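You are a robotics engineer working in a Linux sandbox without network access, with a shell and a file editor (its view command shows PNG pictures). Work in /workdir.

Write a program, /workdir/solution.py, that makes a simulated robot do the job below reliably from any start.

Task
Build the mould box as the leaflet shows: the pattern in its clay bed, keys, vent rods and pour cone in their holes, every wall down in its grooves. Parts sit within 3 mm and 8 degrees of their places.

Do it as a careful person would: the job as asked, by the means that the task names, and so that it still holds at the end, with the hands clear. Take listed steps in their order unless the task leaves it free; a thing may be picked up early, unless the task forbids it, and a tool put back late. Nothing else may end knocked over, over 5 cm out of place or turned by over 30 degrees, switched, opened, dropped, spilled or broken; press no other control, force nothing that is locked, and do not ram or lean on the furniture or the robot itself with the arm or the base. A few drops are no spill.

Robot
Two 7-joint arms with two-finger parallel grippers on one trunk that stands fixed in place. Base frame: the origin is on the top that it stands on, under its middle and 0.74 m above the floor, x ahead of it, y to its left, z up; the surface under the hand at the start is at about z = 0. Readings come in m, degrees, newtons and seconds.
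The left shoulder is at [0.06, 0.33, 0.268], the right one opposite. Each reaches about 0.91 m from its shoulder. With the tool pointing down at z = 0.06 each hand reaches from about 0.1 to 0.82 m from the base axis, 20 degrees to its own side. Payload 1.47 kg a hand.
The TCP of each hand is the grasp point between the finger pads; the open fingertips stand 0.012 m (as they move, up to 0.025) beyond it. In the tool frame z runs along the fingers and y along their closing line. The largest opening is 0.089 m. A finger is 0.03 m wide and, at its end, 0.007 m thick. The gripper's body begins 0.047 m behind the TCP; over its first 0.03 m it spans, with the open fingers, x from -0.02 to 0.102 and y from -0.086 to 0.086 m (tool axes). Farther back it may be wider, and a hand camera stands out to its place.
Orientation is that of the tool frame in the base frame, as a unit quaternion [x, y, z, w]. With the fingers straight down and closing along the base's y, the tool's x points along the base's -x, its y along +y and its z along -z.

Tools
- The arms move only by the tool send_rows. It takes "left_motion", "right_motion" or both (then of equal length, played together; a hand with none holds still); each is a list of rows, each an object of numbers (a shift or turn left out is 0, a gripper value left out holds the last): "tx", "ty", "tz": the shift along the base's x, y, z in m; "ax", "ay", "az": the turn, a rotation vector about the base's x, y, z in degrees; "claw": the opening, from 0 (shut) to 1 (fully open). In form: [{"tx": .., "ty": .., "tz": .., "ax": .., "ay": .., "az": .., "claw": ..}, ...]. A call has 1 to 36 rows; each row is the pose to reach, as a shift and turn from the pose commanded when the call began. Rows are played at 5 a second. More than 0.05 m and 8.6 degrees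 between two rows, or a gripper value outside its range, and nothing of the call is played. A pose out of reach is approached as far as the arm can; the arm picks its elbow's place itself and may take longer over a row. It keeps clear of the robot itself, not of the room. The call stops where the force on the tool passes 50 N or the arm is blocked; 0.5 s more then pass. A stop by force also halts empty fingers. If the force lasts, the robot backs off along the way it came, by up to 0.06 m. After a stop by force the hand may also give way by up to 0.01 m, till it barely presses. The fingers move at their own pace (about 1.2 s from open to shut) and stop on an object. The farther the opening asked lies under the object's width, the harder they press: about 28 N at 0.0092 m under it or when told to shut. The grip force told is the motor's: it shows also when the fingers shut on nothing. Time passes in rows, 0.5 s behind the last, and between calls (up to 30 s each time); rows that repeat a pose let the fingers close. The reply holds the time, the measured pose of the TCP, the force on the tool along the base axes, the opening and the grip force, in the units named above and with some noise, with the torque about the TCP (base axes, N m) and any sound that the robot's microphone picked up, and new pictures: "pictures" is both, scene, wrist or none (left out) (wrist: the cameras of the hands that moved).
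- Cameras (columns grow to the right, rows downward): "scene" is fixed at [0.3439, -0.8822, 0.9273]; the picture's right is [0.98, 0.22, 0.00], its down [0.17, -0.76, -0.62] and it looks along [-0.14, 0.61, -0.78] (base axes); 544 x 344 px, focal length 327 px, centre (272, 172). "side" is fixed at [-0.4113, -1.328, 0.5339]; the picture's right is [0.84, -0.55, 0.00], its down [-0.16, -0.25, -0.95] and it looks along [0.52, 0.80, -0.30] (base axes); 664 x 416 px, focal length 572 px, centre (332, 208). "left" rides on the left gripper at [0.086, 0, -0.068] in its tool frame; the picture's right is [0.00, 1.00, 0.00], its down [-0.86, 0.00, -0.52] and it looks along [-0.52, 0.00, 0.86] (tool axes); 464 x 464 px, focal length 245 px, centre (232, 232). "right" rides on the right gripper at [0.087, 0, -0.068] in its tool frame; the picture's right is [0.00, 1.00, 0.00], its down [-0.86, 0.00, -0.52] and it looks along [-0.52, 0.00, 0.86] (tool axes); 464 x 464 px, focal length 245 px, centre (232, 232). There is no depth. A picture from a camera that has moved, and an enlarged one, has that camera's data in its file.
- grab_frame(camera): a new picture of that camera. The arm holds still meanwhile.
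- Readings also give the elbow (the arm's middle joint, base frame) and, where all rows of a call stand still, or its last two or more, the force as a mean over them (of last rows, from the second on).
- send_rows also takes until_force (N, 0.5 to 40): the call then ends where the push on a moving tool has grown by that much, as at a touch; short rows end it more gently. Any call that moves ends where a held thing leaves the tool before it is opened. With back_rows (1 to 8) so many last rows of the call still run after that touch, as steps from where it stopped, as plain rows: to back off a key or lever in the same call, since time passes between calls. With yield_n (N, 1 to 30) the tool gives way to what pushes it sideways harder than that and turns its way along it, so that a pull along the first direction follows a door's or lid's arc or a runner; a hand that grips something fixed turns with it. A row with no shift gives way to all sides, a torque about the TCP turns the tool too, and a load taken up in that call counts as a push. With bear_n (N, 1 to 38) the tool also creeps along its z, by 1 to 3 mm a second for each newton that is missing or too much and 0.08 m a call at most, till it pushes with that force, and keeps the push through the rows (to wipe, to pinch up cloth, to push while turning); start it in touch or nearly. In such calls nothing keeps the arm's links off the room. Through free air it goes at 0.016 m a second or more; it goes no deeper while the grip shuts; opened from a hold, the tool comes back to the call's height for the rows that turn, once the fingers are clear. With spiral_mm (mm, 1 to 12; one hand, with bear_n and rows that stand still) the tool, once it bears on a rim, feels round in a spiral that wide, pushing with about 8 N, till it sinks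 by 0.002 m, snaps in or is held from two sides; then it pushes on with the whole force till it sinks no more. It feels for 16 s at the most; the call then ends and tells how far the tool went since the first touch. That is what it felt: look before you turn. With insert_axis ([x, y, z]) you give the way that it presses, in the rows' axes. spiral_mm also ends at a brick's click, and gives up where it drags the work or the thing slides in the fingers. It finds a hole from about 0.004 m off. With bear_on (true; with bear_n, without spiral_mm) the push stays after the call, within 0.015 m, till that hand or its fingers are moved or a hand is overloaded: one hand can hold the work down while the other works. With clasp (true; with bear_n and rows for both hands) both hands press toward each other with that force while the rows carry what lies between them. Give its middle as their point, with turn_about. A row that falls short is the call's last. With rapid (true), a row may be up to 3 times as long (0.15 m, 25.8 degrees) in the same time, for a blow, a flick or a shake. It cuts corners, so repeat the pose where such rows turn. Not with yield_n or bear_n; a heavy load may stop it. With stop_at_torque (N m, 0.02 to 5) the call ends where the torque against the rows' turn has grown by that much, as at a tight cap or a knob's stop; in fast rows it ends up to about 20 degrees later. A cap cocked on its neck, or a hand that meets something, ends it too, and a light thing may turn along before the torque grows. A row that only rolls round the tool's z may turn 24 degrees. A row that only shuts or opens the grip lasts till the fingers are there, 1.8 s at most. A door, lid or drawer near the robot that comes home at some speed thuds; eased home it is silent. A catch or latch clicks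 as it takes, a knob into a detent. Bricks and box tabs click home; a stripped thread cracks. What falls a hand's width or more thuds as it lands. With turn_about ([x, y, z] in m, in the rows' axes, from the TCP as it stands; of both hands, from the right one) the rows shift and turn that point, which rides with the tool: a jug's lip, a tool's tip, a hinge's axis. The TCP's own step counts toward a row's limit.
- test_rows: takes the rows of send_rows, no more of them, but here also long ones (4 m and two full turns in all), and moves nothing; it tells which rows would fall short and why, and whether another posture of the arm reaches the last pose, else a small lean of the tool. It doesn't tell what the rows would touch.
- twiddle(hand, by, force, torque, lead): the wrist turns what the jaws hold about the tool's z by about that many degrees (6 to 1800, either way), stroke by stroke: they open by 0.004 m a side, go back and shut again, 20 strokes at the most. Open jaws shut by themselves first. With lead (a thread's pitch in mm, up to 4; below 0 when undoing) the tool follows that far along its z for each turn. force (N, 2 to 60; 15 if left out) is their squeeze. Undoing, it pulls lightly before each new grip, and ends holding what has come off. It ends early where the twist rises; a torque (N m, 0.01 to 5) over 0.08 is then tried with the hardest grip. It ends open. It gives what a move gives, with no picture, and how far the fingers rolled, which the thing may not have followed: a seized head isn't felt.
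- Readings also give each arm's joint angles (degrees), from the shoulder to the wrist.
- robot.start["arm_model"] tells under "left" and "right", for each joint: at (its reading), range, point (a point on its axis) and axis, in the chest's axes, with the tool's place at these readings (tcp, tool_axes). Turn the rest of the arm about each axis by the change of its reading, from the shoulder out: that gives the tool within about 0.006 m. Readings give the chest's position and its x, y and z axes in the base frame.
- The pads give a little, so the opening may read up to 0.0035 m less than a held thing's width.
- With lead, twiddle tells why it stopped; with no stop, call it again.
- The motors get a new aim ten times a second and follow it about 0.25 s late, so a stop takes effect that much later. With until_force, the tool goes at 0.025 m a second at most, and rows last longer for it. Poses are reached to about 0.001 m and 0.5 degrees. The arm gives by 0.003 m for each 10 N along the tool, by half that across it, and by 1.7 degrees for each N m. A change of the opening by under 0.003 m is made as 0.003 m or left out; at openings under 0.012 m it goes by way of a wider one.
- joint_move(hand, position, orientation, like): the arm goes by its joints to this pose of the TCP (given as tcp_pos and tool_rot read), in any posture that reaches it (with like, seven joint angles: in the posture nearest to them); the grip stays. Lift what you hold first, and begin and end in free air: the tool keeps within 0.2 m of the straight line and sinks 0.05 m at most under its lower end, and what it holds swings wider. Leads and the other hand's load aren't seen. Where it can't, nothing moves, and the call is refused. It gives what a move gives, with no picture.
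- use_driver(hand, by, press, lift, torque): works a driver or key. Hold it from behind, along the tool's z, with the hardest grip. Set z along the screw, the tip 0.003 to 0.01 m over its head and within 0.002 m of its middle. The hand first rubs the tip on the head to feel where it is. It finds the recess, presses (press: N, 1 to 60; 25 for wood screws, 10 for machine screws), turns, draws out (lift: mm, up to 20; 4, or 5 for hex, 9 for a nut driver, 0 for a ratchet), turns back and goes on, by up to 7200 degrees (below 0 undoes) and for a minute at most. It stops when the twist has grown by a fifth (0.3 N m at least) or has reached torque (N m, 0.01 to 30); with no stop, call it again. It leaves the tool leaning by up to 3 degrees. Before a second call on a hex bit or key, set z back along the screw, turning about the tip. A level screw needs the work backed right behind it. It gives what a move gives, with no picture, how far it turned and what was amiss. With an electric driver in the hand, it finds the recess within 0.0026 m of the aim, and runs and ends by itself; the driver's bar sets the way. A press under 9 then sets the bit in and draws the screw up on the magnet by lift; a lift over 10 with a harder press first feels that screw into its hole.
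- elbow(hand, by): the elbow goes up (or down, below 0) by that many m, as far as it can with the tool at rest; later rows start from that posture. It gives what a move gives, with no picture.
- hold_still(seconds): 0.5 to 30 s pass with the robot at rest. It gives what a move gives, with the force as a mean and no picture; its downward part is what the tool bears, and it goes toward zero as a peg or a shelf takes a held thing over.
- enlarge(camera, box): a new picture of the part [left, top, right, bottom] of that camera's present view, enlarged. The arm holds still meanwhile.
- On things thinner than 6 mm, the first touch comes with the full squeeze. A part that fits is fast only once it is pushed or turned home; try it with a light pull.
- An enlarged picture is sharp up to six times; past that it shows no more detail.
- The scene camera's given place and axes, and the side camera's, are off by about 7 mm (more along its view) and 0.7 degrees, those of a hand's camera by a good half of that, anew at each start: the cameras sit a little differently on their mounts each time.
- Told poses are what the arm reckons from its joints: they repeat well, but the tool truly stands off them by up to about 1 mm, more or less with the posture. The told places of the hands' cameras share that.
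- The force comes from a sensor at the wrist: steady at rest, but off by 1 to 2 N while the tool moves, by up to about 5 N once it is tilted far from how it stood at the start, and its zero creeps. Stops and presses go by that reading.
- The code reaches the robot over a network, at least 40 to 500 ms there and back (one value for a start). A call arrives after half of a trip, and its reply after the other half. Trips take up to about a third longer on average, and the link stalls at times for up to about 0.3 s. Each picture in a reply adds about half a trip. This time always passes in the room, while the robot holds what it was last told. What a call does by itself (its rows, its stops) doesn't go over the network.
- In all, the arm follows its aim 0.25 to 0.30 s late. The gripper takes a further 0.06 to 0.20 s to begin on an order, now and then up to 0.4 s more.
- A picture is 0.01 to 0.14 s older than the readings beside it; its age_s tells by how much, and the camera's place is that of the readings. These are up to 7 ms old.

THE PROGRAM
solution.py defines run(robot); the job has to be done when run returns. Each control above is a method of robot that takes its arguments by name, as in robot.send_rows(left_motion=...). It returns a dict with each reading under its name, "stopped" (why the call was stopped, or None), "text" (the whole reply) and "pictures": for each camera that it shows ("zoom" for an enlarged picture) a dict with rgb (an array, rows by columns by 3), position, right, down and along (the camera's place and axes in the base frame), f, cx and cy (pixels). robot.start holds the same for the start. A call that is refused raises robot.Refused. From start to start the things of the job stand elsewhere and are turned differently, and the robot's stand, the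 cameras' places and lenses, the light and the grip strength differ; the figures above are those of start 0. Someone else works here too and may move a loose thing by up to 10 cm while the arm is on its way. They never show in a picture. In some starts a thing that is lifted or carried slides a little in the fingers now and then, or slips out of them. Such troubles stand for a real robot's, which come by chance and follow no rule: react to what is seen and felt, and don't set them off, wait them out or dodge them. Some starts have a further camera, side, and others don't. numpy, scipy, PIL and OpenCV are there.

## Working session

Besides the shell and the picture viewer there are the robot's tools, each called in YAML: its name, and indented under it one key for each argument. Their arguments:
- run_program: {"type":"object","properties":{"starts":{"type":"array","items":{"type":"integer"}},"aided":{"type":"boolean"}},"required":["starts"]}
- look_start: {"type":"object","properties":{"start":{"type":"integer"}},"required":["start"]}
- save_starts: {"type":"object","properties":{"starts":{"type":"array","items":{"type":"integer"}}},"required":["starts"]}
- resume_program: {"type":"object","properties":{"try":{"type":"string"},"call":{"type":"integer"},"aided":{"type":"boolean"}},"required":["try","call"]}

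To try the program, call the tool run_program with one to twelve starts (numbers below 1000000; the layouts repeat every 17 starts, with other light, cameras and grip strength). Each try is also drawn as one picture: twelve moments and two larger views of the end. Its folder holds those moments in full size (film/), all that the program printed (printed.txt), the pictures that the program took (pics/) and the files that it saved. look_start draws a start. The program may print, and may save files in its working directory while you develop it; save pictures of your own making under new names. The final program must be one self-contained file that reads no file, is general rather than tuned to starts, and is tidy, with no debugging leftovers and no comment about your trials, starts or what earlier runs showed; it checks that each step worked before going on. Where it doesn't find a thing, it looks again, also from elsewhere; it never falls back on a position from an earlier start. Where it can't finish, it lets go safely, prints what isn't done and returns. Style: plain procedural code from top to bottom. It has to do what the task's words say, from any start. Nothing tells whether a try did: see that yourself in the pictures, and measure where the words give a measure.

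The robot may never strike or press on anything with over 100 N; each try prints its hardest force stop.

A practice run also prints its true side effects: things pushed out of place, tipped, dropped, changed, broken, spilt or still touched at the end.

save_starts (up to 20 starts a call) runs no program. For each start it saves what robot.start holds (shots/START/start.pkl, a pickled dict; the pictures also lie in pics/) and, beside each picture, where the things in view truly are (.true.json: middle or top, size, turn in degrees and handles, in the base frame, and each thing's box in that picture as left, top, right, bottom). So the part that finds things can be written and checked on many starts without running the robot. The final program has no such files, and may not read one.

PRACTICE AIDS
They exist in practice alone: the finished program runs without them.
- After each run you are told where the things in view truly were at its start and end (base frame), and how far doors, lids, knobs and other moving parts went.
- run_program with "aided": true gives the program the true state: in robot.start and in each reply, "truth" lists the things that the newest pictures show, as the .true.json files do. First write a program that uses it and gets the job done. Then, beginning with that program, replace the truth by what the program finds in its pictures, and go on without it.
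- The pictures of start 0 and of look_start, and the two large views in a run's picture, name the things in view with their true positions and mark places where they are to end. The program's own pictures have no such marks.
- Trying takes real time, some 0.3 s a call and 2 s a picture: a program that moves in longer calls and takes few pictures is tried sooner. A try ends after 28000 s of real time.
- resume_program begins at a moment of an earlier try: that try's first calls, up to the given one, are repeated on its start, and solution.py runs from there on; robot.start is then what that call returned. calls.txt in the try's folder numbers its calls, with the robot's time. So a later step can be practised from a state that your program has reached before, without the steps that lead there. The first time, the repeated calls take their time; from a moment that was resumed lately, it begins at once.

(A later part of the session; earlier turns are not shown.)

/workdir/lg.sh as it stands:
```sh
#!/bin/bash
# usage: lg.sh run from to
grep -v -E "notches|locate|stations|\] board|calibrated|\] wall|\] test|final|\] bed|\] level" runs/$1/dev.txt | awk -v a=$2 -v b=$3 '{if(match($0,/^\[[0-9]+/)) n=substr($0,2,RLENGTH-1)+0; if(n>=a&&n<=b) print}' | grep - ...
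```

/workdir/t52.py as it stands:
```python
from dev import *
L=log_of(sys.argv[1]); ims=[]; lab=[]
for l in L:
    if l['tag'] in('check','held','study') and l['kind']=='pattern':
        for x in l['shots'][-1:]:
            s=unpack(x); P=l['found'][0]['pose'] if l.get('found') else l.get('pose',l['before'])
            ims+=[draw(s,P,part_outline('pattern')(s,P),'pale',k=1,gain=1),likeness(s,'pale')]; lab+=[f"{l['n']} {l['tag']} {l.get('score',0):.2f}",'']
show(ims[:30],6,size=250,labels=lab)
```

run_program:
  starts: [150,151,152,153,154,155,156,158,159,160]
  aided: true

```text
start 150: the program ran to its end; ended at 497 s after 283 calls; force stops 0; side effects: none; picture: runs/034_start150/film.png
truly, at the start (base frame, m): moulding board middle [0.235, -0.018, 0.026], turned -92.0 degrees; small bottle pattern middle [0.416, -0.347, 0.028], turned 162.0 degrees; mould key middle [0.312, -0.434, 0.015], turned -104.0 degrees; mould key middle [0.317, -0.378, 0.015], turned -145.0 degrees; mould key middle [0.425, -0.047, 0.015], turned 176.0 degrees; mould key middle [0.464, -0.451, 0.015], turned 31.0 degrees; vent rod middle [0.259, -0.234, 0.036], turned -93.0 degrees; vent rod middle [0.257, -0.279, 0.036], turned -93.0 degrees; pour cone middle [0.495, -0.221, 0.029], turned -76.0 degrees; corner post middle [0.45, 0.241, 0.044], turned 15.0 degrees; corner post middle [0.498, 0.351, 0.044], turned 22.0 degrees; corner post middle [0.402, 0.071, 0.044], turned -135.0 degrees; corner post middle [0.491, 0.138, 0.044], turned -97.0 degrees; short box wall middle [0.19, 0.247, 0.042], turned -87.0 degrees; short box wall middle [0.228, 0.249, 0.042], turned -87.0 degrees; long box wall middle [0.266, 0.251, 0.042], turned -87.0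 degrees
truly, at the end (base frame, m): moulding board middle [0.235, -0.018, 0.026], turned -92.0 degrees; small bottle pattern middle [0.235, -0.017, 0.051], turned 178.0 degrees; mould key middle [0.312, -0.434, 0.015], turned -104.0 degrees; mould key middle [0.317, -0.378, 0.015], turned -145.0 degrees; mould key middle [0.425, -0.047, 0.015], turned 176.0 degrees; mould key middle [0.464, -0.451, 0.015], turned 31.0 degrees; vent rod middle [0.259, -0.234, 0.036], turned -93.0 degrees; vent rod middle [0.257, -0.279, 0.036], turned -93.0 degrees; pour cone middle [0.495, -0.221, 0.029], turned -76.0 degrees; corner post middle [0.45, 0.241, 0.044], turned 15.0 degrees; corner post middle [0.498, 0.351, 0.044], turned 22.0 degrees; corner post middle [0.402, 0.071, 0.044], turned -135.0 degrees; corner post middle [0.491, 0.138, 0.044], turned -97.0 degrees; short box wall middle [0.19, 0.247, 0.042], turned -87.0 degrees; short box wall middle [0.228, 0.249, 0.042], turned -87.0 degrees; long box wall middle [0.266, 0.251, 0.042], turned -87.0 degrees
pattern: dropped (dev); looking again
Not in place: 4 x key, 2 x rod, 1 x cone, 4 x post, 2 x short wall, 2 x long wall
calls 283 t 497 cpu 103 {'trouble': 1}

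start 151: the program ran to its end; ended at 478 s after 280 calls; force stops 0; side effects: none; picture: runs/034_start151/film.png
truly, at the start (base frame, m): moulding board middle [0.326, -0.036, 0.026], turned 99.0 degrees; small bottle pattern middle [0.447, -0.283, 0.028], turned -173.0 degrees; mould key middle [0.136, -0.261, 0.015], turned 11.0 degrees; mould key middle [0.481, -0.039, 0.015], turned 2.0 degrees; mould key middle [0.518, -0.088, 0.015], turned -80.0 degrees; mould key middle [0.513, -0.33, 0.015], turned 48.0 degrees; vent rod middle [0.372, -0.275, 0.036], turned -96.0 degrees; vent rod middle [0.367, -0.32, 0.036], turned -96.0 degrees; pour cone middle [0.195, -0.23, 0.029], turned -60.0 degrees; corner post middle [0.468, 0.03, 0.044], turned -33.0 degrees; corner post middle [0.484, 0.245, 0.044], turned -115.0 degrees; corner post middle [0.272, 0.166, 0.044], turned -165.0 degrees; corner post middle [0.426, 0.138, 0.044], turned 1.0 degrees; short box wall middle [0.273, 0.271, 0.042], turned -95.0 degrees; short box wall middle [0.311, 0.268, 0.042], turned -95.0 degrees; long box wall middle [0.349, 0.265, 0.042], turned -95.0 degrees
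truly, at the end (base frame, m): moulding board middle [0.326, -0.036, 0.026], turned 99.0 degrees; small bottle pattern middle [0.326, -0.037, 0.051], turned 10.0 degrees; mould key middle [0.136, -0.261, 0.015], turned 11.0 degrees; mould key middle [0.481, -0.039, 0.015], turned 2.0 degrees; mould key middle [0.518, -0.088, 0.015], turned -80.0 degrees; mould key middle [0.513, -0.33, 0.015], turned 48.0 degrees; vent rod middle [0.372, -0.275, 0.036], turned -96.0 degrees; vent rod middle [0.367, -0.32, 0.036], turned -96.0 degrees; pour cone middle [0.195, -0.23, 0.029], turned -60.0 degrees; corner post middle [0.468, 0.03, 0.044], turned -33.0 degrees; corner post middle [0.484, 0.245, 0.044], turned -115.0 degrees; corner post middle [0.272, 0.166, 0.044], turned -165.0 degrees; corner post middle [0.426, 0.138, 0.044], turned 1.0 degrees; short box wall middle [0.273, 0.271, 0.042], turned -95.0 degrees; short box wall middle [0.311, 0.268, 0.042], turned -95.0 degrees; long box wall middle [0.349, 0.265, 0.042], turned -95.0 degrees
pattern: dropped (dev); looking again
Not in place: 4 x key, 2 x rod, 1 x cone, 4 x post, 2 x short wall, 2 x long wall
calls 280 t 478 cpu 106 {'trouble': 1}

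start 152: the program ran to its end; ended at 419 s after 279 calls; force stops 0; side effects: none; picture: runs/034_start152/film.png
truly, at the start (base frame, m): moulding board middle [0.37, -0.011, 0.026], turned -10.0 degrees; small bottle pattern middle [0.406, -0.304, 0.028], turned 167.0 degrees; mould key middle [0.415, -0.158, 0.015], turned -98.0 degrees; mould key middle [0.507, -0.186, 0.015], turned 44.0 degrees; mould key middle [0.155, -0.036, 0.015], turned -167.0 degrees; mould key middle [0.368, -0.178, 0.015], turned -52.0 degrees; vent rod middle [0.283, -0.275, 0.036], turned -84.0 degrees; vent rod middle [0.287, -0.32, 0.036], turned -84.0 degrees; pour cone middle [0.216, -0.21, 0.029], turned -27.0 degrees; corner post middle [0.159, -0.082, 0.044], turned -119.0 degrees; corner post middle [0.522, 0.382, 0.044], turned 13.0 degrees; corner post middle [0.5, 0.3, 0.044], turned 9.0 degrees; corner post middle [0.48, 0.152, 0.044], turned -130.0 degrees; short box wall middle [0.252, 0.264, 0.042], turned -101.0 degrees; short box wall middle [0.289, 0.257, 0.042], turned -101.0 degrees; long box wall middle [0.326, 0.25, 0.042], turned -101.0 degrees
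truly, at the end (base frame, m): moulding board middle [0.37, -0.011, 0.026], turned -10.0 degrees; small bottle pattern middle [0.368, -0.011, 0.051], turned 80.0 degrees; mould key middle [0.415, -0.158, 0.015], turned -98.0 degrees; mould key middle [0.507, -0.186, 0.015], turned 44.0 degrees; mould key middle [0.155, -0.036, 0.015], turned -167.0 degrees; mould key middle [0.368, -0.178, 0.015], turned -52.0 degrees; vent rod middle [0.283, -0.275, 0.036], turned -84.0 degrees; vent rod middle [0.287, -0.32, 0.036], turned -84.0 degrees; pour cone middle [0.216, -0.21, 0.029], turned -27.0 degrees; corner post middle [0.159, -0.082, 0.044], turned -119.0 degrees; corner post middle [0.522, 0.382, 0.044], turned 13.0 degrees; corner post middle [0.5, 0.3, 0.044], turned 9.0 degrees; corner post middle [0.48, 0.152, 0.044], turned -130.0 degrees; short box wall middle [0.252, 0.264, 0.042], turned -101.0 degrees; short box wall middle [0.289, 0.257, 0.042], turned -101.0 degrees; long box wall middle [0.326, 0.25, 0.042], turned -101.0 degrees
pattern: dropped (dev); looking again
Not in place: 4 x key, 2 x rod, 1 x cone, 4 x post, 2 x short wall, 2 x long wall
calls 279 t 419 cpu 106 {'trouble': 1}

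start 153: the program ran to its end; ended at 389 s after 277 calls; force stops 0; side effects: none; picture: runs/034_start153/film.png
truly, at the start (base frame, m): moulding board middle [0.277, -0.216, 0.026], turned -41.0 degrees; small bottle pattern middle [0.39, -0.444, 0.028], turned -174.0 degrees; mould key middle [0.451, -0.451, 0.015], turned -174.0 degrees; mould key middle [0.395, -0.602, 0.015], turned -19.0 degrees; mould key middle [0.02, -0.433, 0.015], turned -48.0 degrees; mould key middle [0.167, -0.527, 0.015], turned 87.0 degrees; vent rod middle [0.296, -0.41, 0.036], turned -90.0 degrees; vent rod middle [0.296, -0.455, 0.036], turned -90.0 degrees; pour cone middle [0.131, -0.439, 0.029], turned 47.0 degrees; corner post middle [0.37, 0.265, 0.044], turned 113.0 degrees; corner post middle [0.397, 0.171, 0.044], turned -152.0 degrees; corner post middle [0.461, 0.138, 0.044], turned 91.0 degrees; corner post middle [0.387, 0.077, 0.044], turned 9.0 degrees; short box wall middle [0.113, 0.085, 0.042], turned -113.0 degrees; short box wall middle [0.148, 0.07, 0.042], turned -113.0 degrees; long box wall middle [0.183, 0.055, 0.042], turned -113.0 degrees
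truly, at the end (base frame, m): moulding board middle [0.277, -0.216, 0.026], turned -41.0 degrees; small bottle pattern middle [0.276, -0.215, 0.051], turned -130.0 degrees; mould key middle [0.451, -0.451, 0.015], turned -174.0 degrees; mould key middle [0.395, -0.602, 0.015], turned -19.0 degrees; mould key middle [0.02, -0.433, 0.015], turned -48.0 degrees; mould key middle [0.167, -0.527, 0.015], turned 87.0 degrees; vent rod middle [0.296, -0.41, 0.036], turned -90.0 degrees; vent rod middle [0.296, -0.455, 0.036], turned -90.0 degrees; pour cone middle [0.131, -0.439, 0.029], turned 47.0 degrees; corner post middle [0.37, 0.265, 0.044], turned 113.0 degrees; corner post middle [0.397, 0.171, 0.044], turned -152.0 degrees; corner post middle [0.461, 0.138, 0.044], turned 91.0 degrees; corner post middle [0.387, 0.077, 0.044], turned 9.0 degrees; short box wall middle [0.113, 0.085, 0.042], turned -113.0 degrees; short box wall middle [0.148, 0.07, 0.042], turned -113.0 degrees; long box wall middle [0.183, 0.055, 0.042], turned -113.0 degrees
pattern: dropped (dev); looking again
Not in place: 4 x key, 2 x rod, 1 x cone, 4 x post, 2 x short wall, 2 x long wall
calls 277 t 389 cpu 100 {'trouble': 1}

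start 154: the program ran to its end; ended at 1147 s after 701 calls; force stops 0; side effects: mb cradle is still touched; picture: runs/034_start154/film.png
truly, at the start (base frame, m): moulding board middle [0.356, -0.043, 0.026], turned -88.0 degrees; small bottle pattern middle [0.395, -0.326, 0.028], turned 165.0 degrees; mould key middle [0.312, -0.393, 0.007], turned -111.0 degrees; mould key middle [0.427, -0.472, 0.015], turned -70.0 degrees; mould key middle [0.379, -0.204, 0.015], turned -146.0 degrees; mould key middle [0.149, -0.136, 0.015], turned 155.0 degrees; vent rod middle [0.291, -0.295, 0.036], turned -103.0 degrees; vent rod middle [0.281, -0.339, 0.036], turned -103.0 degrees; pour cone middle [0.346, -0.443, 0.029], turned -175.0 degrees; corner post middle [0.514, 0.248, 0.044], turned 0.0 degrees; corner post middle [0.225, 0.008, 0.044], turned 93.0 degrees; corner post middle [0.354, 0.397, 0.044], turned -159.0 degrees; corner post middle [0.571, 0.332, 0.044], turned 93.0 degrees; short box wall middle [0.187, 0.232, 0.042], turned -68.0 degrees; short box wall middle [0.222, 0.246, 0.042], turned -68.0 degrees; long box wall middle [0.257, 0.261, 0.042], turned -68.0 degrees
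truly, at the end (base frame, m): moulding board middle [0.356, -0.043, 0.026], turned -88.0 degrees; small bottle pattern middle [0.407, -0.303, 0.029], turned -164.0 degrees; mould key middle [0.312, -0.393, 0.007], turned -111.0 degrees; mould key middle [0.427, -0.472, 0.015], turned -70.0 degrees; mould key middle [0.379, -0.204, 0.015], turned -146.0 degrees; mould key middle [0.149, -0.136, 0.015], turned 155.0 degrees; vent rod middle [0.291, -0.295, 0.036], turned -103.0 degrees; vent rod middle [0.281, -0.339, 0.036], turned -103.0 degrees; pour cone middle [0.346, -0.443, 0.029], turned -175.0 degrees; corner post middle [0.514, 0.248, 0.044], turned 0.0 degrees; corner post middle [0.225, 0.008, 0.044], turned 93.0 degrees; corner post middle [0.354, 0.397, 0.044], turned -159.0 degrees; corner post middle [0.571, 0.332, 0.044], turned 93.0 degrees; short box wall middle [0.187, 0.232, 0.042], turned -68.0 degrees; short box wall middle [0.222, 0.246, 0.042], turned -68.0 degrees; long box wall middle [0.257, 0.261, 0.042], turned -68.0 degrees
pattern: dropped (dev); looking again
pattern: the fingers met something beside the pattern; looking again
pattern: the fingers met something beside the pattern; looking again
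pattern: the fingers met something beside the pattern; looking again
ABORTED (dev)
calls 701 t 1146 cpu 258 {'trouble': 4, 'study pattern': 4}

start 155: the program ran to its end; ended at 517 s after 346 calls; force stops 0; side effects: none; picture: runs/034_start155/film.png
truly, at the start (base frame, m): moulding board middle [0.228, -0.142, 0.026], turned -3.0 degrees; small bottle pattern middle [0.341, -0.458, 0.028], turned -166.0 degrees; mould key middle [0.297, -0.586, 0.015], turned -93.0 degrees; mould key middle [0.257, -0.31, 0.015], turned 176.0 degrees; mould key middle [0.43, -0.187, 0.015], turned -180.0 degrees; mould key middle [0.346, -0.318, 0.015], turned 71.0 degrees; vent rod middle [0.212, -0.387, 0.036], turned -78.0 degrees; vent rod middle [0.222, -0.431, 0.036], turned -78.0 degrees; pour cone middle [0.038, -0.436, 0.029], turned -87.0 degrees; corner post middle [0.087, 0.056, 0.044], turned -134.0 degrees; corner post middle [0.397, -0.134, 0.044], turned -98.0 degrees; corner post middle [0.407, 0.017, 0.044], turned -50.0 degrees; corner post middle [0.42, 0.244, 0.044], turned 5.0 degrees; short box wall middle [0.203, 0.142, 0.042], turned -111.0 degrees; short box wall middle [0.239, 0.128, 0.042], turned -111.0 degrees; long box wall middle [0.274, 0.115, 0.042], turned -111.0 degrees
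truly, at the end (base frame, m): moulding board middle [0.228, -0.142, 0.026], turned -3.0 degrees; small bottle pattern middle [0.227, -0.142, 0.051], turned 87.0 degrees; mould key middle [0.297, -0.586, 0.015], turned -93.0 degrees; mould key middle [0.159, -0.279, 0.008], turned 66.0 degrees; mould key middle [0.43, -0.187, 0.015], turned -180.0 degrees; mould key middle [0.454, -0.402, 0.008], turned -11.0 degrees; vent rod middle [0.212, -0.387, 0.036], turned -78.0 degrees; vent rod middle [0.222, -0.431, 0.036], turned -78.0 degrees; pour cone middle [0.038, -0.436, 0.029], turned -87.0 degrees; corner post middle [0.087, 0.056, 0.044], turned -134.0 degrees; corner post middle [0.397, -0.134, 0.044], turned -98.0 degrees; corner post middle [0.407, 0.017, 0.044], turned -50.0 degrees; corner post middle [0.42, 0.244, 0.044], turned 5.0 degrees; short box wall middle [0.203, 0.142, 0.042], turned -111.0 degrees; short box wall middle [0.239, 0.128, 0.042], turned -111.0 degrees; long box wall middle [0.274, 0.115, 0.042], turned -111.0 degrees
pattern: dropped (dev); looking again
Not in place: 4 x key, 2 x rod, 1 x cone, 4 x post, 2 x short wall, 2 x long wall
calls 346 t 517 cpu 114 {'trouble': 1, 'study pattern': 2, 'down': 1}

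start 156: the program ran to its end; ended at 475 s after 278 calls; force stops 0; side effects: none; picture: runs/034_start156/film.png
truly, at the start (base frame, m): moulding board middle [0.337, -0.175, 0.026], turned -88.0 degrees; small bottle pattern middle [0.433, -0.383, 0.028], turned -171.0 degrees; mould key middle [0.203, -0.293, 0.015], turned 95.0 degrees; mould key middle [0.484, -0.154, 0.015], turned -25.0 degrees; mould key middle [0.133, -0.4, 0.015], turned -53.0 degrees; mould key middle [0.431, -0.523, 0.015], turned -83.0 degrees; vent rod middle [0.346, -0.36, 0.036], turned -90.0 degrees; vent rod middle [0.346, -0.405, 0.036], turned -90.0 degrees; pour cone middle [0.512, -0.361, 0.029], turned 115.0 degrees; corner post middle [0.513, -0.104, 0.044], turned -58.0 degrees; corner post middle [0.127, -0.122, 0.044], turned 88.0 degrees; corner post middle [0.462, 0.227, 0.044], turned 175.0 degrees; corner post middle [0.52, -0.026, 0.044], turned 102.0 degrees; short box wall middle [0.205, 0.114, 0.042], turned -115.0 degrees; short box wall middle [0.24, 0.098, 0.042], turned -115.0 degrees; long box wall middle [0.274, 0.082, 0.042], turned -115.0 degrees
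truly, at the end (base frame, m): moulding board middle [0.337, -0.175, 0.026], turned -88.0 degrees; small bottle pattern middle [0.337, -0.174, 0.051], turned 1.0 degrees; mould key middle [0.203, -0.293, 0.015], turned 95.0 degrees; mould key middle [0.484, -0.154, 0.015], turned -25.0 degrees; mould key middle [0.133, -0.4, 0.015], turned -53.0 degrees; mould key middle [0.431, -0.523, 0.015], turned -83.0 degrees; vent rod middle [0.346, -0.36, 0.036], turned -90.0 degrees; vent rod middle [0.346, -0.405, 0.036], turned -90.0 degrees; pour cone middle [0.512, -0.361, 0.029], turned 115.0 degrees; corner post middle [0.513, -0.104, 0.044], turned -58.0 degrees; corner post middle [0.127, -0.122, 0.044], turned 88.0 degrees; corner post middle [0.462, 0.227, 0.044], turned 175.0 degrees; corner post middle [0.52, -0.026, 0.044], turned 102.0 degrees; short box wall middle [0.205, 0.114, 0.042], turned -115.0 degrees; short box wall middle [0.24, 0.098, 0.042], turned -115.0 degrees; long box wall middle [0.274, 0.082, 0.042], turned -115.0 degrees
pattern: dropped (dev); looking again
Not in place: 4 x key, 2 x rod, 1 x cone, 4 x post, 2 x short wall, 2 x long wall
calls 278 t 475 cpu 104 {'trouble': 1}

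start 158: the program ran to its end; ended at 455 s after 279 calls; force stops 0; side effects: none; picture: runs/034_start158/film.png
truly, at the start (base frame, m): moulding board middle [0.334, 0.12, 0.026], turned 75.0 degrees; small bottle pattern middle [0.314, -0.17, 0.028], turned -156.0 degrees; mould key middle [0.488, -0.009, 0.015], turned -4.0 degrees; mould key middle [0.118, 0.032, 0.015], turned -136.0 degrees; mould key middle [0.385, -0.07, 0.015], turned -122.0 degrees; mould key middle [0.463, -0.071, 0.015], turned 50.0 degrees; vent rod middle [0.185, -0.159, 0.036], turned -126.0 degrees; pour cone middle [0.187, -0.314, 0.029], turned 88.0 degrees; corner post middle [0.589, 0.357, 0.044], turned -37.0 degrees; corner post middle [0.4, 0.395, 0.044], turned 21.0 degrees; corner post middle [0.471, 0.446, 0.044], turned 170.0 degrees; corner post middle [0.412, 0.328, 0.044], turned -95.0 degrees; short box wall middle [0.229, 0.381, 0.042], turned -73.0 degrees; short box wall middle [0.265, 0.392, 0.042], turned -73.0 degrees; long box wall middle [0.302, 0.404, 0.042], turned -73.0 degrees; long box wall middle [0.338, 0.415, 0.042], turned -73.0 degrees
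truly, at the end (base frame, m): moulding board middle [0.334, 0.12, 0.026], turned 75.0 degrees; small bottle pattern middle [0.333, 0.119, 0.051], turned 165.0 degrees; mould key middle [0.488, -0.009, 0.015], turned -4.0 degrees; mould key middle [0.118, 0.032, 0.015], turned -136.0 degrees; mould key middle [0.385, -0.07, 0.015], turned -122.0 degrees; mould key middle [0.463, -0.071, 0.015], turned 50.0 degrees; vent rod middle [0.212, -0.123, 0.036], turned -126.0 degrees; vent rod middle [0.185, -0.159, 0.036], turned -126.0 degrees; pour cone middle [0.187, -0.314, 0.029], turned 88.0 degrees; corner post middle [0.589, 0.357, 0.044], turned -37.0 degrees; corner post middle [0.4, 0.395, 0.044], turned 21.0 degrees; corner post middle [0.471, 0.446, 0.044], turned 170.0 degrees; corner post middle [0.412, 0.328, 0.044], turned -95.0 degrees; short box wall middle [0.229, 0.381, 0.042], turned -73.0 degrees; short box wall middle [0.265, 0.392, 0.042], turned -73.0 degrees; long box wall middle [0.302, 0.404, 0.042], turned -73.0 degrees
pattern: dropped (dev); looking again
Not in place: 4 x key, 2 x rod, 1 x cone, 4 x post, 2 x short wall, 2 x long wall
calls 279 t 455 cpu 101 {'trouble': 1}

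start 159: the program ran to its end; ended at 501 s after 300 calls; force stops 0; side effects: none; picture: runs/034_start159/film.png
truly, at the start (base frame, m): moulding board middle [0.333, -0.038, 0.026], turned -101.0 degrees; small bottle pattern middle [0.401, -0.303, 0.028], turned 160.0 degrees; mould key middle [0.551, -0.335, 0.015], turned 139.0 degrees; mould key middle [0.467, -0.471, 0.015], turned -49.0 degrees; mould key middle [0.319, -0.495, 0.015], turned -131.0 degrees; mould key middle [0.117, -0.416, 0.015], turned -68.0 degrees; vent rod middle [0.299, -0.244, 0.036], turned -99.0 degrees; vent rod middle [0.292, -0.288, 0.036], turned -99.0 degrees; pour cone middle [0.521, -0.08, 0.029], turned -157.0 degrees; corner post middle [0.413, 0.291, 0.044], turned -5.0 degrees; corner post middle [0.644, 0.278, 0.044], turned -49.0 degrees; corner post middle [0.418, 0.223, 0.044], turned -53.0 degrees; corner post middle [0.441, 0.168, 0.044], turned 62.0 degrees; short box wall middle [0.154, 0.22, 0.042], turned -72.0 degrees; short box wall middle [0.191, 0.231, 0.042], turned -72.0 degrees; long box wall middle [0.227, 0.243, 0.042], turned -72.0 degrees
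truly, at the end (base frame, m): moulding board middle [0.333, -0.038, 0.026], turned -101.0 degrees; small bottle pattern middle [0.333, -0.037, 0.051], turned 169.0 degrees; mould key middle [0.551, -0.335, 0.015], turned 139.0 degrees; mould key middle [0.467, -0.471, 0.015], turned -49.0 degrees; mould key middle [0.319, -0.495, 0.015], turned -131.0 degrees; mould key middle [0.117, -0.416, 0.015], turned -68.0 degrees; vent rod middle [0.299, -0.244, 0.036], turned -99.0 degrees; vent rod middle [0.292, -0.288, 0.036], turned -99.0 degrees; pour cone middle [0.521, -0.08, 0.029], turned -157.0 degrees; corner post middle [0.413, 0.291, 0.044], turned -5.0 degrees; corner post middle [0.644, 0.278, 0.044], turned -49.0 degrees; corner post middle [0.418, 0.223, 0.044], turned -53.0 degrees; corner post middle [0.441, 0.168, 0.044], turned 62.0 degrees; short box wall middle [0.154, 0.22, 0.042], turned -72.0 degrees; short box wall middle [0.191, 0.231, 0.042], turned -72.0 degrees; long box wall middle [0.227, 0.243, 0.042], turned -72.0 degrees
pattern: dropped (dev); looking again
Not in place: 4 x key, 2 x rod, 1 x cone, 4 x post, 2 x short wall, 2 x long wall
calls 300 t 501 cpu 104 {'trouble': 1, 'study pattern': 1}

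start 160: the program ran to its end; ended at 458 s after 297 calls; force stops 0; side effects: none; picture: runs/034_start160/film.png
truly, at the start (base frame, m): moulding board middle [0.351, -0.134, 0.026], turned 169.0 degrees; small bottle pattern middle [0.382, -0.33, 0.028], turned -158.0 degrees; mould key middle [0.145, -0.194, 0.015], turned -45.0 degrees; mould key middle [0.432, -0.427, 0.015], turned -106.0 degrees; mould key middle [0.478, -0.327, 0.015], turned -109.0 degrees; mould key middle [0.176, -0.268, 0.015], turned -140.0 degrees; vent rod middle [0.296, -0.31, 0.036], turned -90.0 degrees; vent rod middle [0.296, -0.355, 0.036], turned -90.0 degrees; pour cone middle [0.24, -0.523, 0.029], turned 30.0 degrees; corner post middle [0.526, 0.304, 0.044], turned 149.0 degrees; corner post middle [0.102, 0.068, 0.044], turned -75.0 degrees; corner post middle [0.398, 0.023, 0.044], turned -138.0 degrees; corner post middle [0.466, 0.125, 0.044], turned 35.0 degrees; short box wall middle [0.212, 0.147, 0.042], turned -89.0 degrees; short box wall middle [0.25, 0.148, 0.042], turned -89.0 degrees; long box wall middle [0.288, 0.149, 0.042], turned -89.0 degrees
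truly, at the end (base frame, m): moulding board middle [0.351, -0.134, 0.026], turned 169.0 degrees; small bottle pattern middle [0.352, -0.134, 0.051], turned 79.0 degrees; mould key middle [0.145, -0.194, 0.015], turned -45.0 degrees; mould key middle [0.432, -0.427, 0.015], turned -106.0 degrees; mould key middle [0.478, -0.327, 0.015], turned -109.0 degrees; mould key middle [0.176, -0.268, 0.015], turned -140.0 degrees; vent rod middle [0.296, -0.31, 0.036], turned -90.0 degrees; vent rod middle [0.296, -0.355, 0.036], turned -90.0 degrees; pour cone middle [0.24, -0.523, 0.029], turned 30.0 degrees; corner post middle [0.526, 0.304, 0.044], turned 149.0 degrees; corner post middle [0.102, 0.068, 0.044], turned -75.0 degrees; corner post middle [0.398, 0.023, 0.044], turned -138.0 degrees; corner post middle [0.466, 0.125, 0.044], turned 35.0 degrees; short box wall middle [0.212, 0.147, 0.042], turned -89.0 degrees; short box wall middle [0.25, 0.148, 0.042], turned -89.0 degrees; long box wall middle [0.288, 0.149, 0.042], turned -89.0 degrees
pattern: dropped (dev); looking again
Not in place: 4 x key, 2 x rod, 1 x cone, 4 x post, 2 x short wall, 2 x long wall
calls 297 t 458 cpu 107 {'trouble': 1, 'study pattern': 1}
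```

```bash
cd /workdir; grep -h DROPPED runs/034*/dev.txt; bash lg.sh 034_start154 110 800 200; python3 t52.py 034_start154
```

```text
   DROPPED pattern -25.825078356226655 0 [ 0.42  -0.337  0.111]
   DROPPED pattern -27.329004480242308 0 [ 0.447 -0.272  0.11 ]
   DROPPED pattern -19.41029585100993 0 [ 0.41  -0.294  0.092]
   DROPPED pattern 1 14 [ 0.39  -0.434  0.111]
   DROPPED pattern -22.615680565798435 0 [ 0.4   -0.316  0.09 ]
   DROPPED pattern 9 17 [ 0.328 -0.265  0.22 ]
   DROPPED pattern -30.768479937477373 0 [ 0.432 -0.372  0.113]
   DROPPED pattern 1 26 [ 0.311 -0.16   0.111]
   DROPPED pattern 7 14 [ 0.402 -0.178  0.22 ]
   DROPPED pattern 14 22 [ 0.379 -0.198  0.22 ]
[113 t191] plan pattern right cost 3.8 [0.34,2.34,0.04,66.74,0] -> [0.42,45.22,0.07,46.59,-0]  w 40+12
[118 t201] check [0.5,-0.4,0] [0,0,-0.2] q 0.98 true-est [-1.1,-0.1,0] tilt 90
[121 t207] reached {'thin': False,'met': False,'height': -0.0006}
[122 t209] gripped 0.0401 27.2 [-0,-0.2,-0.3] [0.1,-0.1,-0]
   DROPPED pattern -22.615680565798435 0 [ 0.4   -0.316  0.09 ]
[126 t214] trouble {'pattern: dropped (dev)'}
[231 t354] survey 16 filled 0
   odd pattern [0.407,-0.302,0.029] axis [-0.34,-0.93,0.14] true-est [-0.8,-0.2,-0.2] tilt 82
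   odd key [0.313,-0.393,0.007] axis [0.94,-0.33,0] true-est [-0.6,-0.3,-0.4] tilt 90
[253 t412] study pattern ['pattern [0.407,-0.302,0.029] axis [-0.34,-0.93,0.14] true-est [-1,-0.3,0] tilt 82']
[258 t412] plan pattern right cost 8.0 [0.35,6.47,0.04,-116.8,8.29] -> [0.42,45.22,0.07,-133.42,0]  w 40+12
[263 t427] check [-0.1,-0.1,0] [0,0,0] q 0.99 true-est [-1,-0.2,0] tilt 82
[266 t433] reached {'thin': False,'met': True,'height': 0.0074}
[266 t433] trouble {'pattern: the fingers met something beside the pattern'}
[371 t575] survey 16 filled 0
   odd pattern [0.407,-0.302,0.029] axis [-0.35,-0.93,0.14] true-est [-0.7,-0.3,0.1] tilt 82
   odd key [0.313,-0.393,0.007] axis [0.93,-0.36,0] true-est [-0.7,-0.4,-0.4] tilt 90
[393 t634] study pattern ['pattern [0.407,-0.302,0.029] axis [-0.34,-0.93,0.14] true-est [-1,-0.3,0.1] tilt 82']
[402 t648] plan pattern left cost 8.4 [0.71,-60.47,0.04,-49.81,8.11] -> [0.47,-50.6,0.07,-37.61,0]  w 40+12
[408 t670] check [-0.3,-0.4,0] [-0,-0,0] q 0.99 true-est [-0.8,0.1,0.1] tilt 82
[411 t677] reached {'thin': False,'met': True,'height': 0.0077}
[411 t677] trouble {'pattern: the fingers met something beside the pattern'}
[517 t822] survey 16 filled 0
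   odd pattern [0.407,-0.302,0.029] axis [-0.34,-0.93,0.14] true-est [-0.9,-0.4,0.3] tilt 82
   odd key [0.313,-0.392,0.007] axis [0.94,-0.35,0] true-est [-0.7,-0.8,-0.4] tilt 90
[539 t881] study pattern ['pattern [0.407,-0.302,0.029] axis [-0.34,-0.93,0.14] true-est [-1.2,-0.1,-0.1] tilt 82']
[546 t881] plan pattern right cost 13.4 [0.35,6.44,0.04,-116.64,8.09] -> [0.42,45.23,0.07,-133.41,0]  w 40+12
[551 t898] check [-0.2,-0.1,0] [-0,0,-0] q 0.99 true-est [-0.9,-0,-0.1] tilt 82
[554 t904] reached {'thin': False,'met': True,'height': 0.0074}
[554 t904] trouble {'pattern: the fingers met something beside the pattern'}
[659 t1047] survey 16 filled 0
   odd pattern [0.407,-0.302,0.029] axis [-0.34,-0.93,0.14] true-est [-1.1,-0.2,-0] tilt 82
   odd key [0.313,-0.393,0.007] axis [0.94,-0.35,0] true-est [-0.5,-0.4,-0.4] tilt 90
[681 t1105] study pattern ['pattern [0.407,-0.302,0.029] axis [-0.34,-0.93,0.14] true-est [-1.2,-0.4,0.1] tilt 82']
[692 t1118] plan pattern left cost 14.0 [0.71,-60.46,0.04,-49.75,8.18] -> [0.47,-50.6,0.07,-37.61,0]  w 40+12
[698 t1140] check [-0.5,-0.4,-0] [-0,-0,0.1] q 0.99 true-est [-0.8,0.1,0.1] tilt 82
[701 t1146] reached {'thin': False,'met': True,'height': 0.0078}
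```

View /workdir/view/s.png

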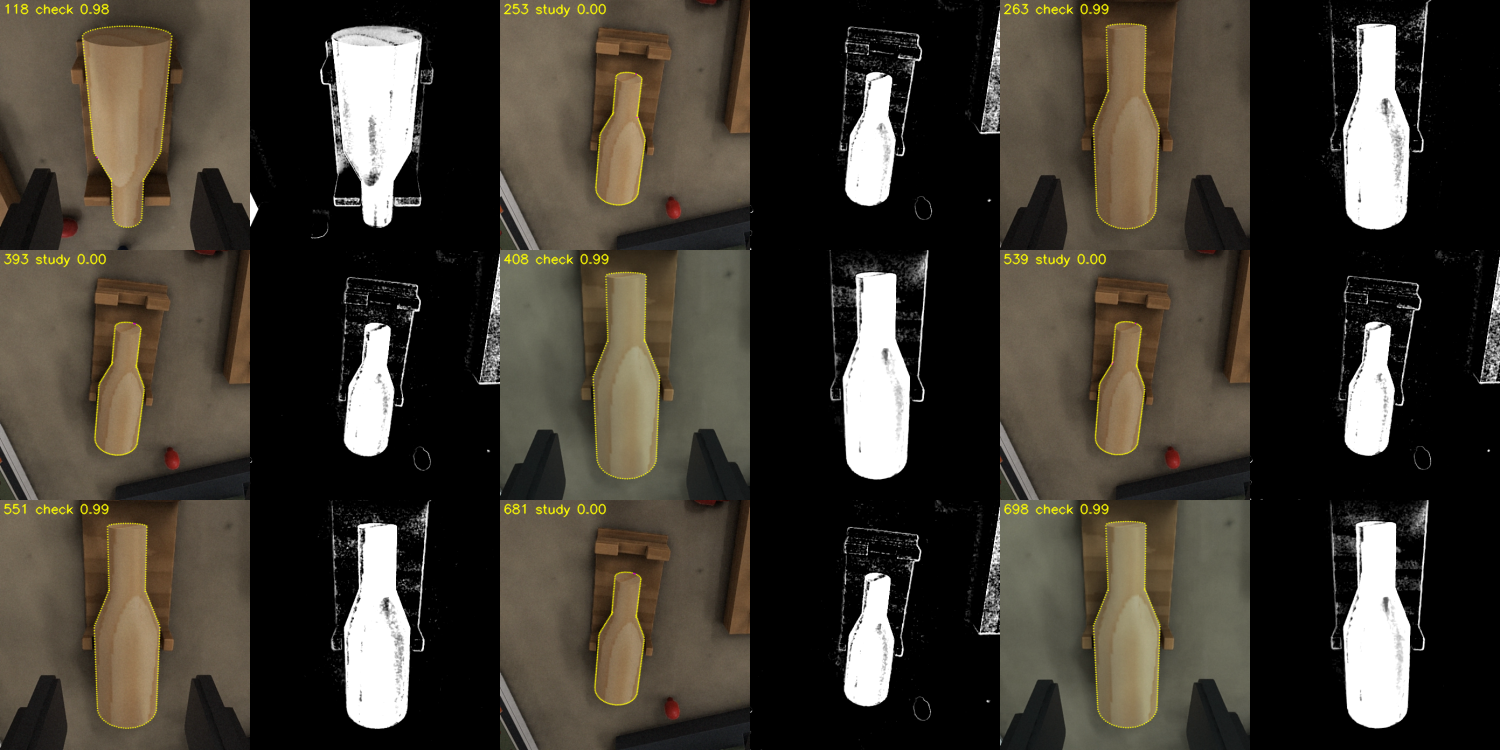

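```bash
cd /workdir && ls && wc -l src/* && cat build.py && cat drop2.py cfg2.py cfg1.py cfg0.py
```

```text
a.txt
b.txt
ba0.py
build.py
cal9.pkl
cals.pkl
cfg.py
cfg0.py
cfg1.py
cfg2.py
chk.py
colstat.py
dev.py
drop.py
drop2.py
e028.txt
e029.txt
e032.txt
e1.py
ed.py
exp_jm.py
exp_mast.py
exp_survey.py
exp_track.py
explib.py
final_v1.py
final_v2.py
final_v3.py
lg.sh
meas1.py
meas2.py
meas3.py
mont.py
mosaic.py
mounts011.pkl
p1.py
p10.py
p11.py
p12.py
p13.py
p14.py
p15.py
p16.py
p17.py
p18.py
p19.py
p2.py
p20.py
p21.py
p22.py
p23.py
p24.py
p3.py
p4.py
p5.py
p7.py
p8.py
p9.py
pics
runs
sheet.py
shots
solution.py
src
src_v1
src_v2
src_v3
src_v4
src_v5
src_v6
src_v7
start0
summ.py
t1.py
t10.py
t11.py
t12.py
t13.py
t14.py
t15.py
t16.py
t17.py
t18.py
t19.py
t2.py
t20.py
t21.py
t22.py
t23.py
t24.py
t25.py
t26.py
t27.py
t28.py
t29.py
t3.py
t30.py
t31.py
t32.py
t33.py
t34.py
t35.py
t36.py
t37.py
t38.py
t39.py
t4.py
t40.py
t41.py
t42.py
t43.py
t44.py
t45.py
t46.py
t47.py
t48.py
t49.py
t5.py
t50.py
t51.py
t52.py
t53.py
t6.py
t7.py
t8.py
t9.py
v1.py
view
    88 src/a_head.py
    88 src/b_model.py
   220 src/c_motion.py
   101 src/d_vision.py
   246 src/e_fit.py
   293 src/f_find.py
   362 src/g_plan.py
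   624 src/h_job.py
    78 src/x_dev.py
  2100 total
import glob,sys
src=''.join(open(f).read() for f in sorted(glob.glob('/workdir/src/[a-w]_*.py')))
if 'dev' in sys.argv[1:]:
    src+=open('/workdir/src/x_dev.py').read()
    for f in sys.argv[2:]: src+='\n'+open(f).read()
else: src=''.join(l for l in src.splitlines(True) if not l.rstrip().endswith('#dev'))
compile(src,'solution.py','exec'); open('/workdir/solution.py','w').write(src); print(len(src.splitlines()),'lines')
import dis,builtins,types
env={}; exec(compile(src.replace("open('dev.txt', 'w')","None"),'solution.py','exec'),env)
def walk(c):
    yield c
    for k in c.co_consts:
        if isinstance(k,types.CodeType): yield from walk(k)
used={i.argval for c in walk(compile(src,'s','exec')) for i in dis.get_instructions(c) if i.opname in('LOAD_GLOBAL','LOAD_NAME')}
print('undefined:',[n for n in used if n not in env and not hasattr(builtins,n)],'unused:',[n for n in env if n not in used and not n.startswith('_') and n!='run'])
_SKIP, _DROPS = [], []
_pick0, _begin0 = pick_up, begin
def begin(robot):
    job = _begin0(robot)
    for k in _SKIP: job["setbacks"][k] = 99
    _J['rng'] = np.random.default_rng(int(abs(job["bracket"]["left"][0, 3]) * 1e7) + int(robot.start["pictures"]["scene"]["rgb"].sum()))
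    _J['drops'] = [_J['rng'].choice(d) for d in _DROPS]
    return job
def pick_up(job, plan):
    _pick0(job, plan)
    kind, hand, rng = plan["thing"]["kind"], plan["hand"], _J['rng']
    if kind in _J['drops'] and plan["put"]["place"]:
        _J['drops'].remove(kind)
        park(job, other(hand))
        if rng.random() < _NEAR:
            a = rng.uniform(15, 45) * rng.choice([-1, 1]); n = -1; way = []
            for s in (1, -1):
                goal = shifted(job["aim"][hand], UP * rng.uniform(0.01, 0.05)) @ pose_of(turn=(0, a * s, 0))
                if crowding(obstacles_for(job, None), goal, [0.06]) < 1 and in_reach(job, hand, straight(job["aim"][hand], goal)):
                    move(job, hand, goal); n = -abs(a); break
        else:
            way = route_to(job, hand, shifted(plan["put"]["tool"], UP * (plan["put"]["depth"] + HOVER)))
            n = int(rng.integers(1, max(3, int(len(way) * _FRAC))))
            follow(job, hand, way[:n])
        set_opening(job, hand, job["load"]["width"] + 0.012)
        _p('   DROPPED', kind, n, len(way), measured(job, hand)[:3, 3].round(3))
        job["load"] = None
        raise Trouble("dropped (dev)")
_SKIP = ['rod', 'cone', 'key', 'post', 'short wall', 'long wall']
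_DROPS = [['pattern']]
_ABORT, _CALLS, _FRAC, _NEAR = 4, 700, 0.8, 0.5
_ABORT, _CALLS = 1, 700
_ABORT, _CALLS = 6, 1600
```

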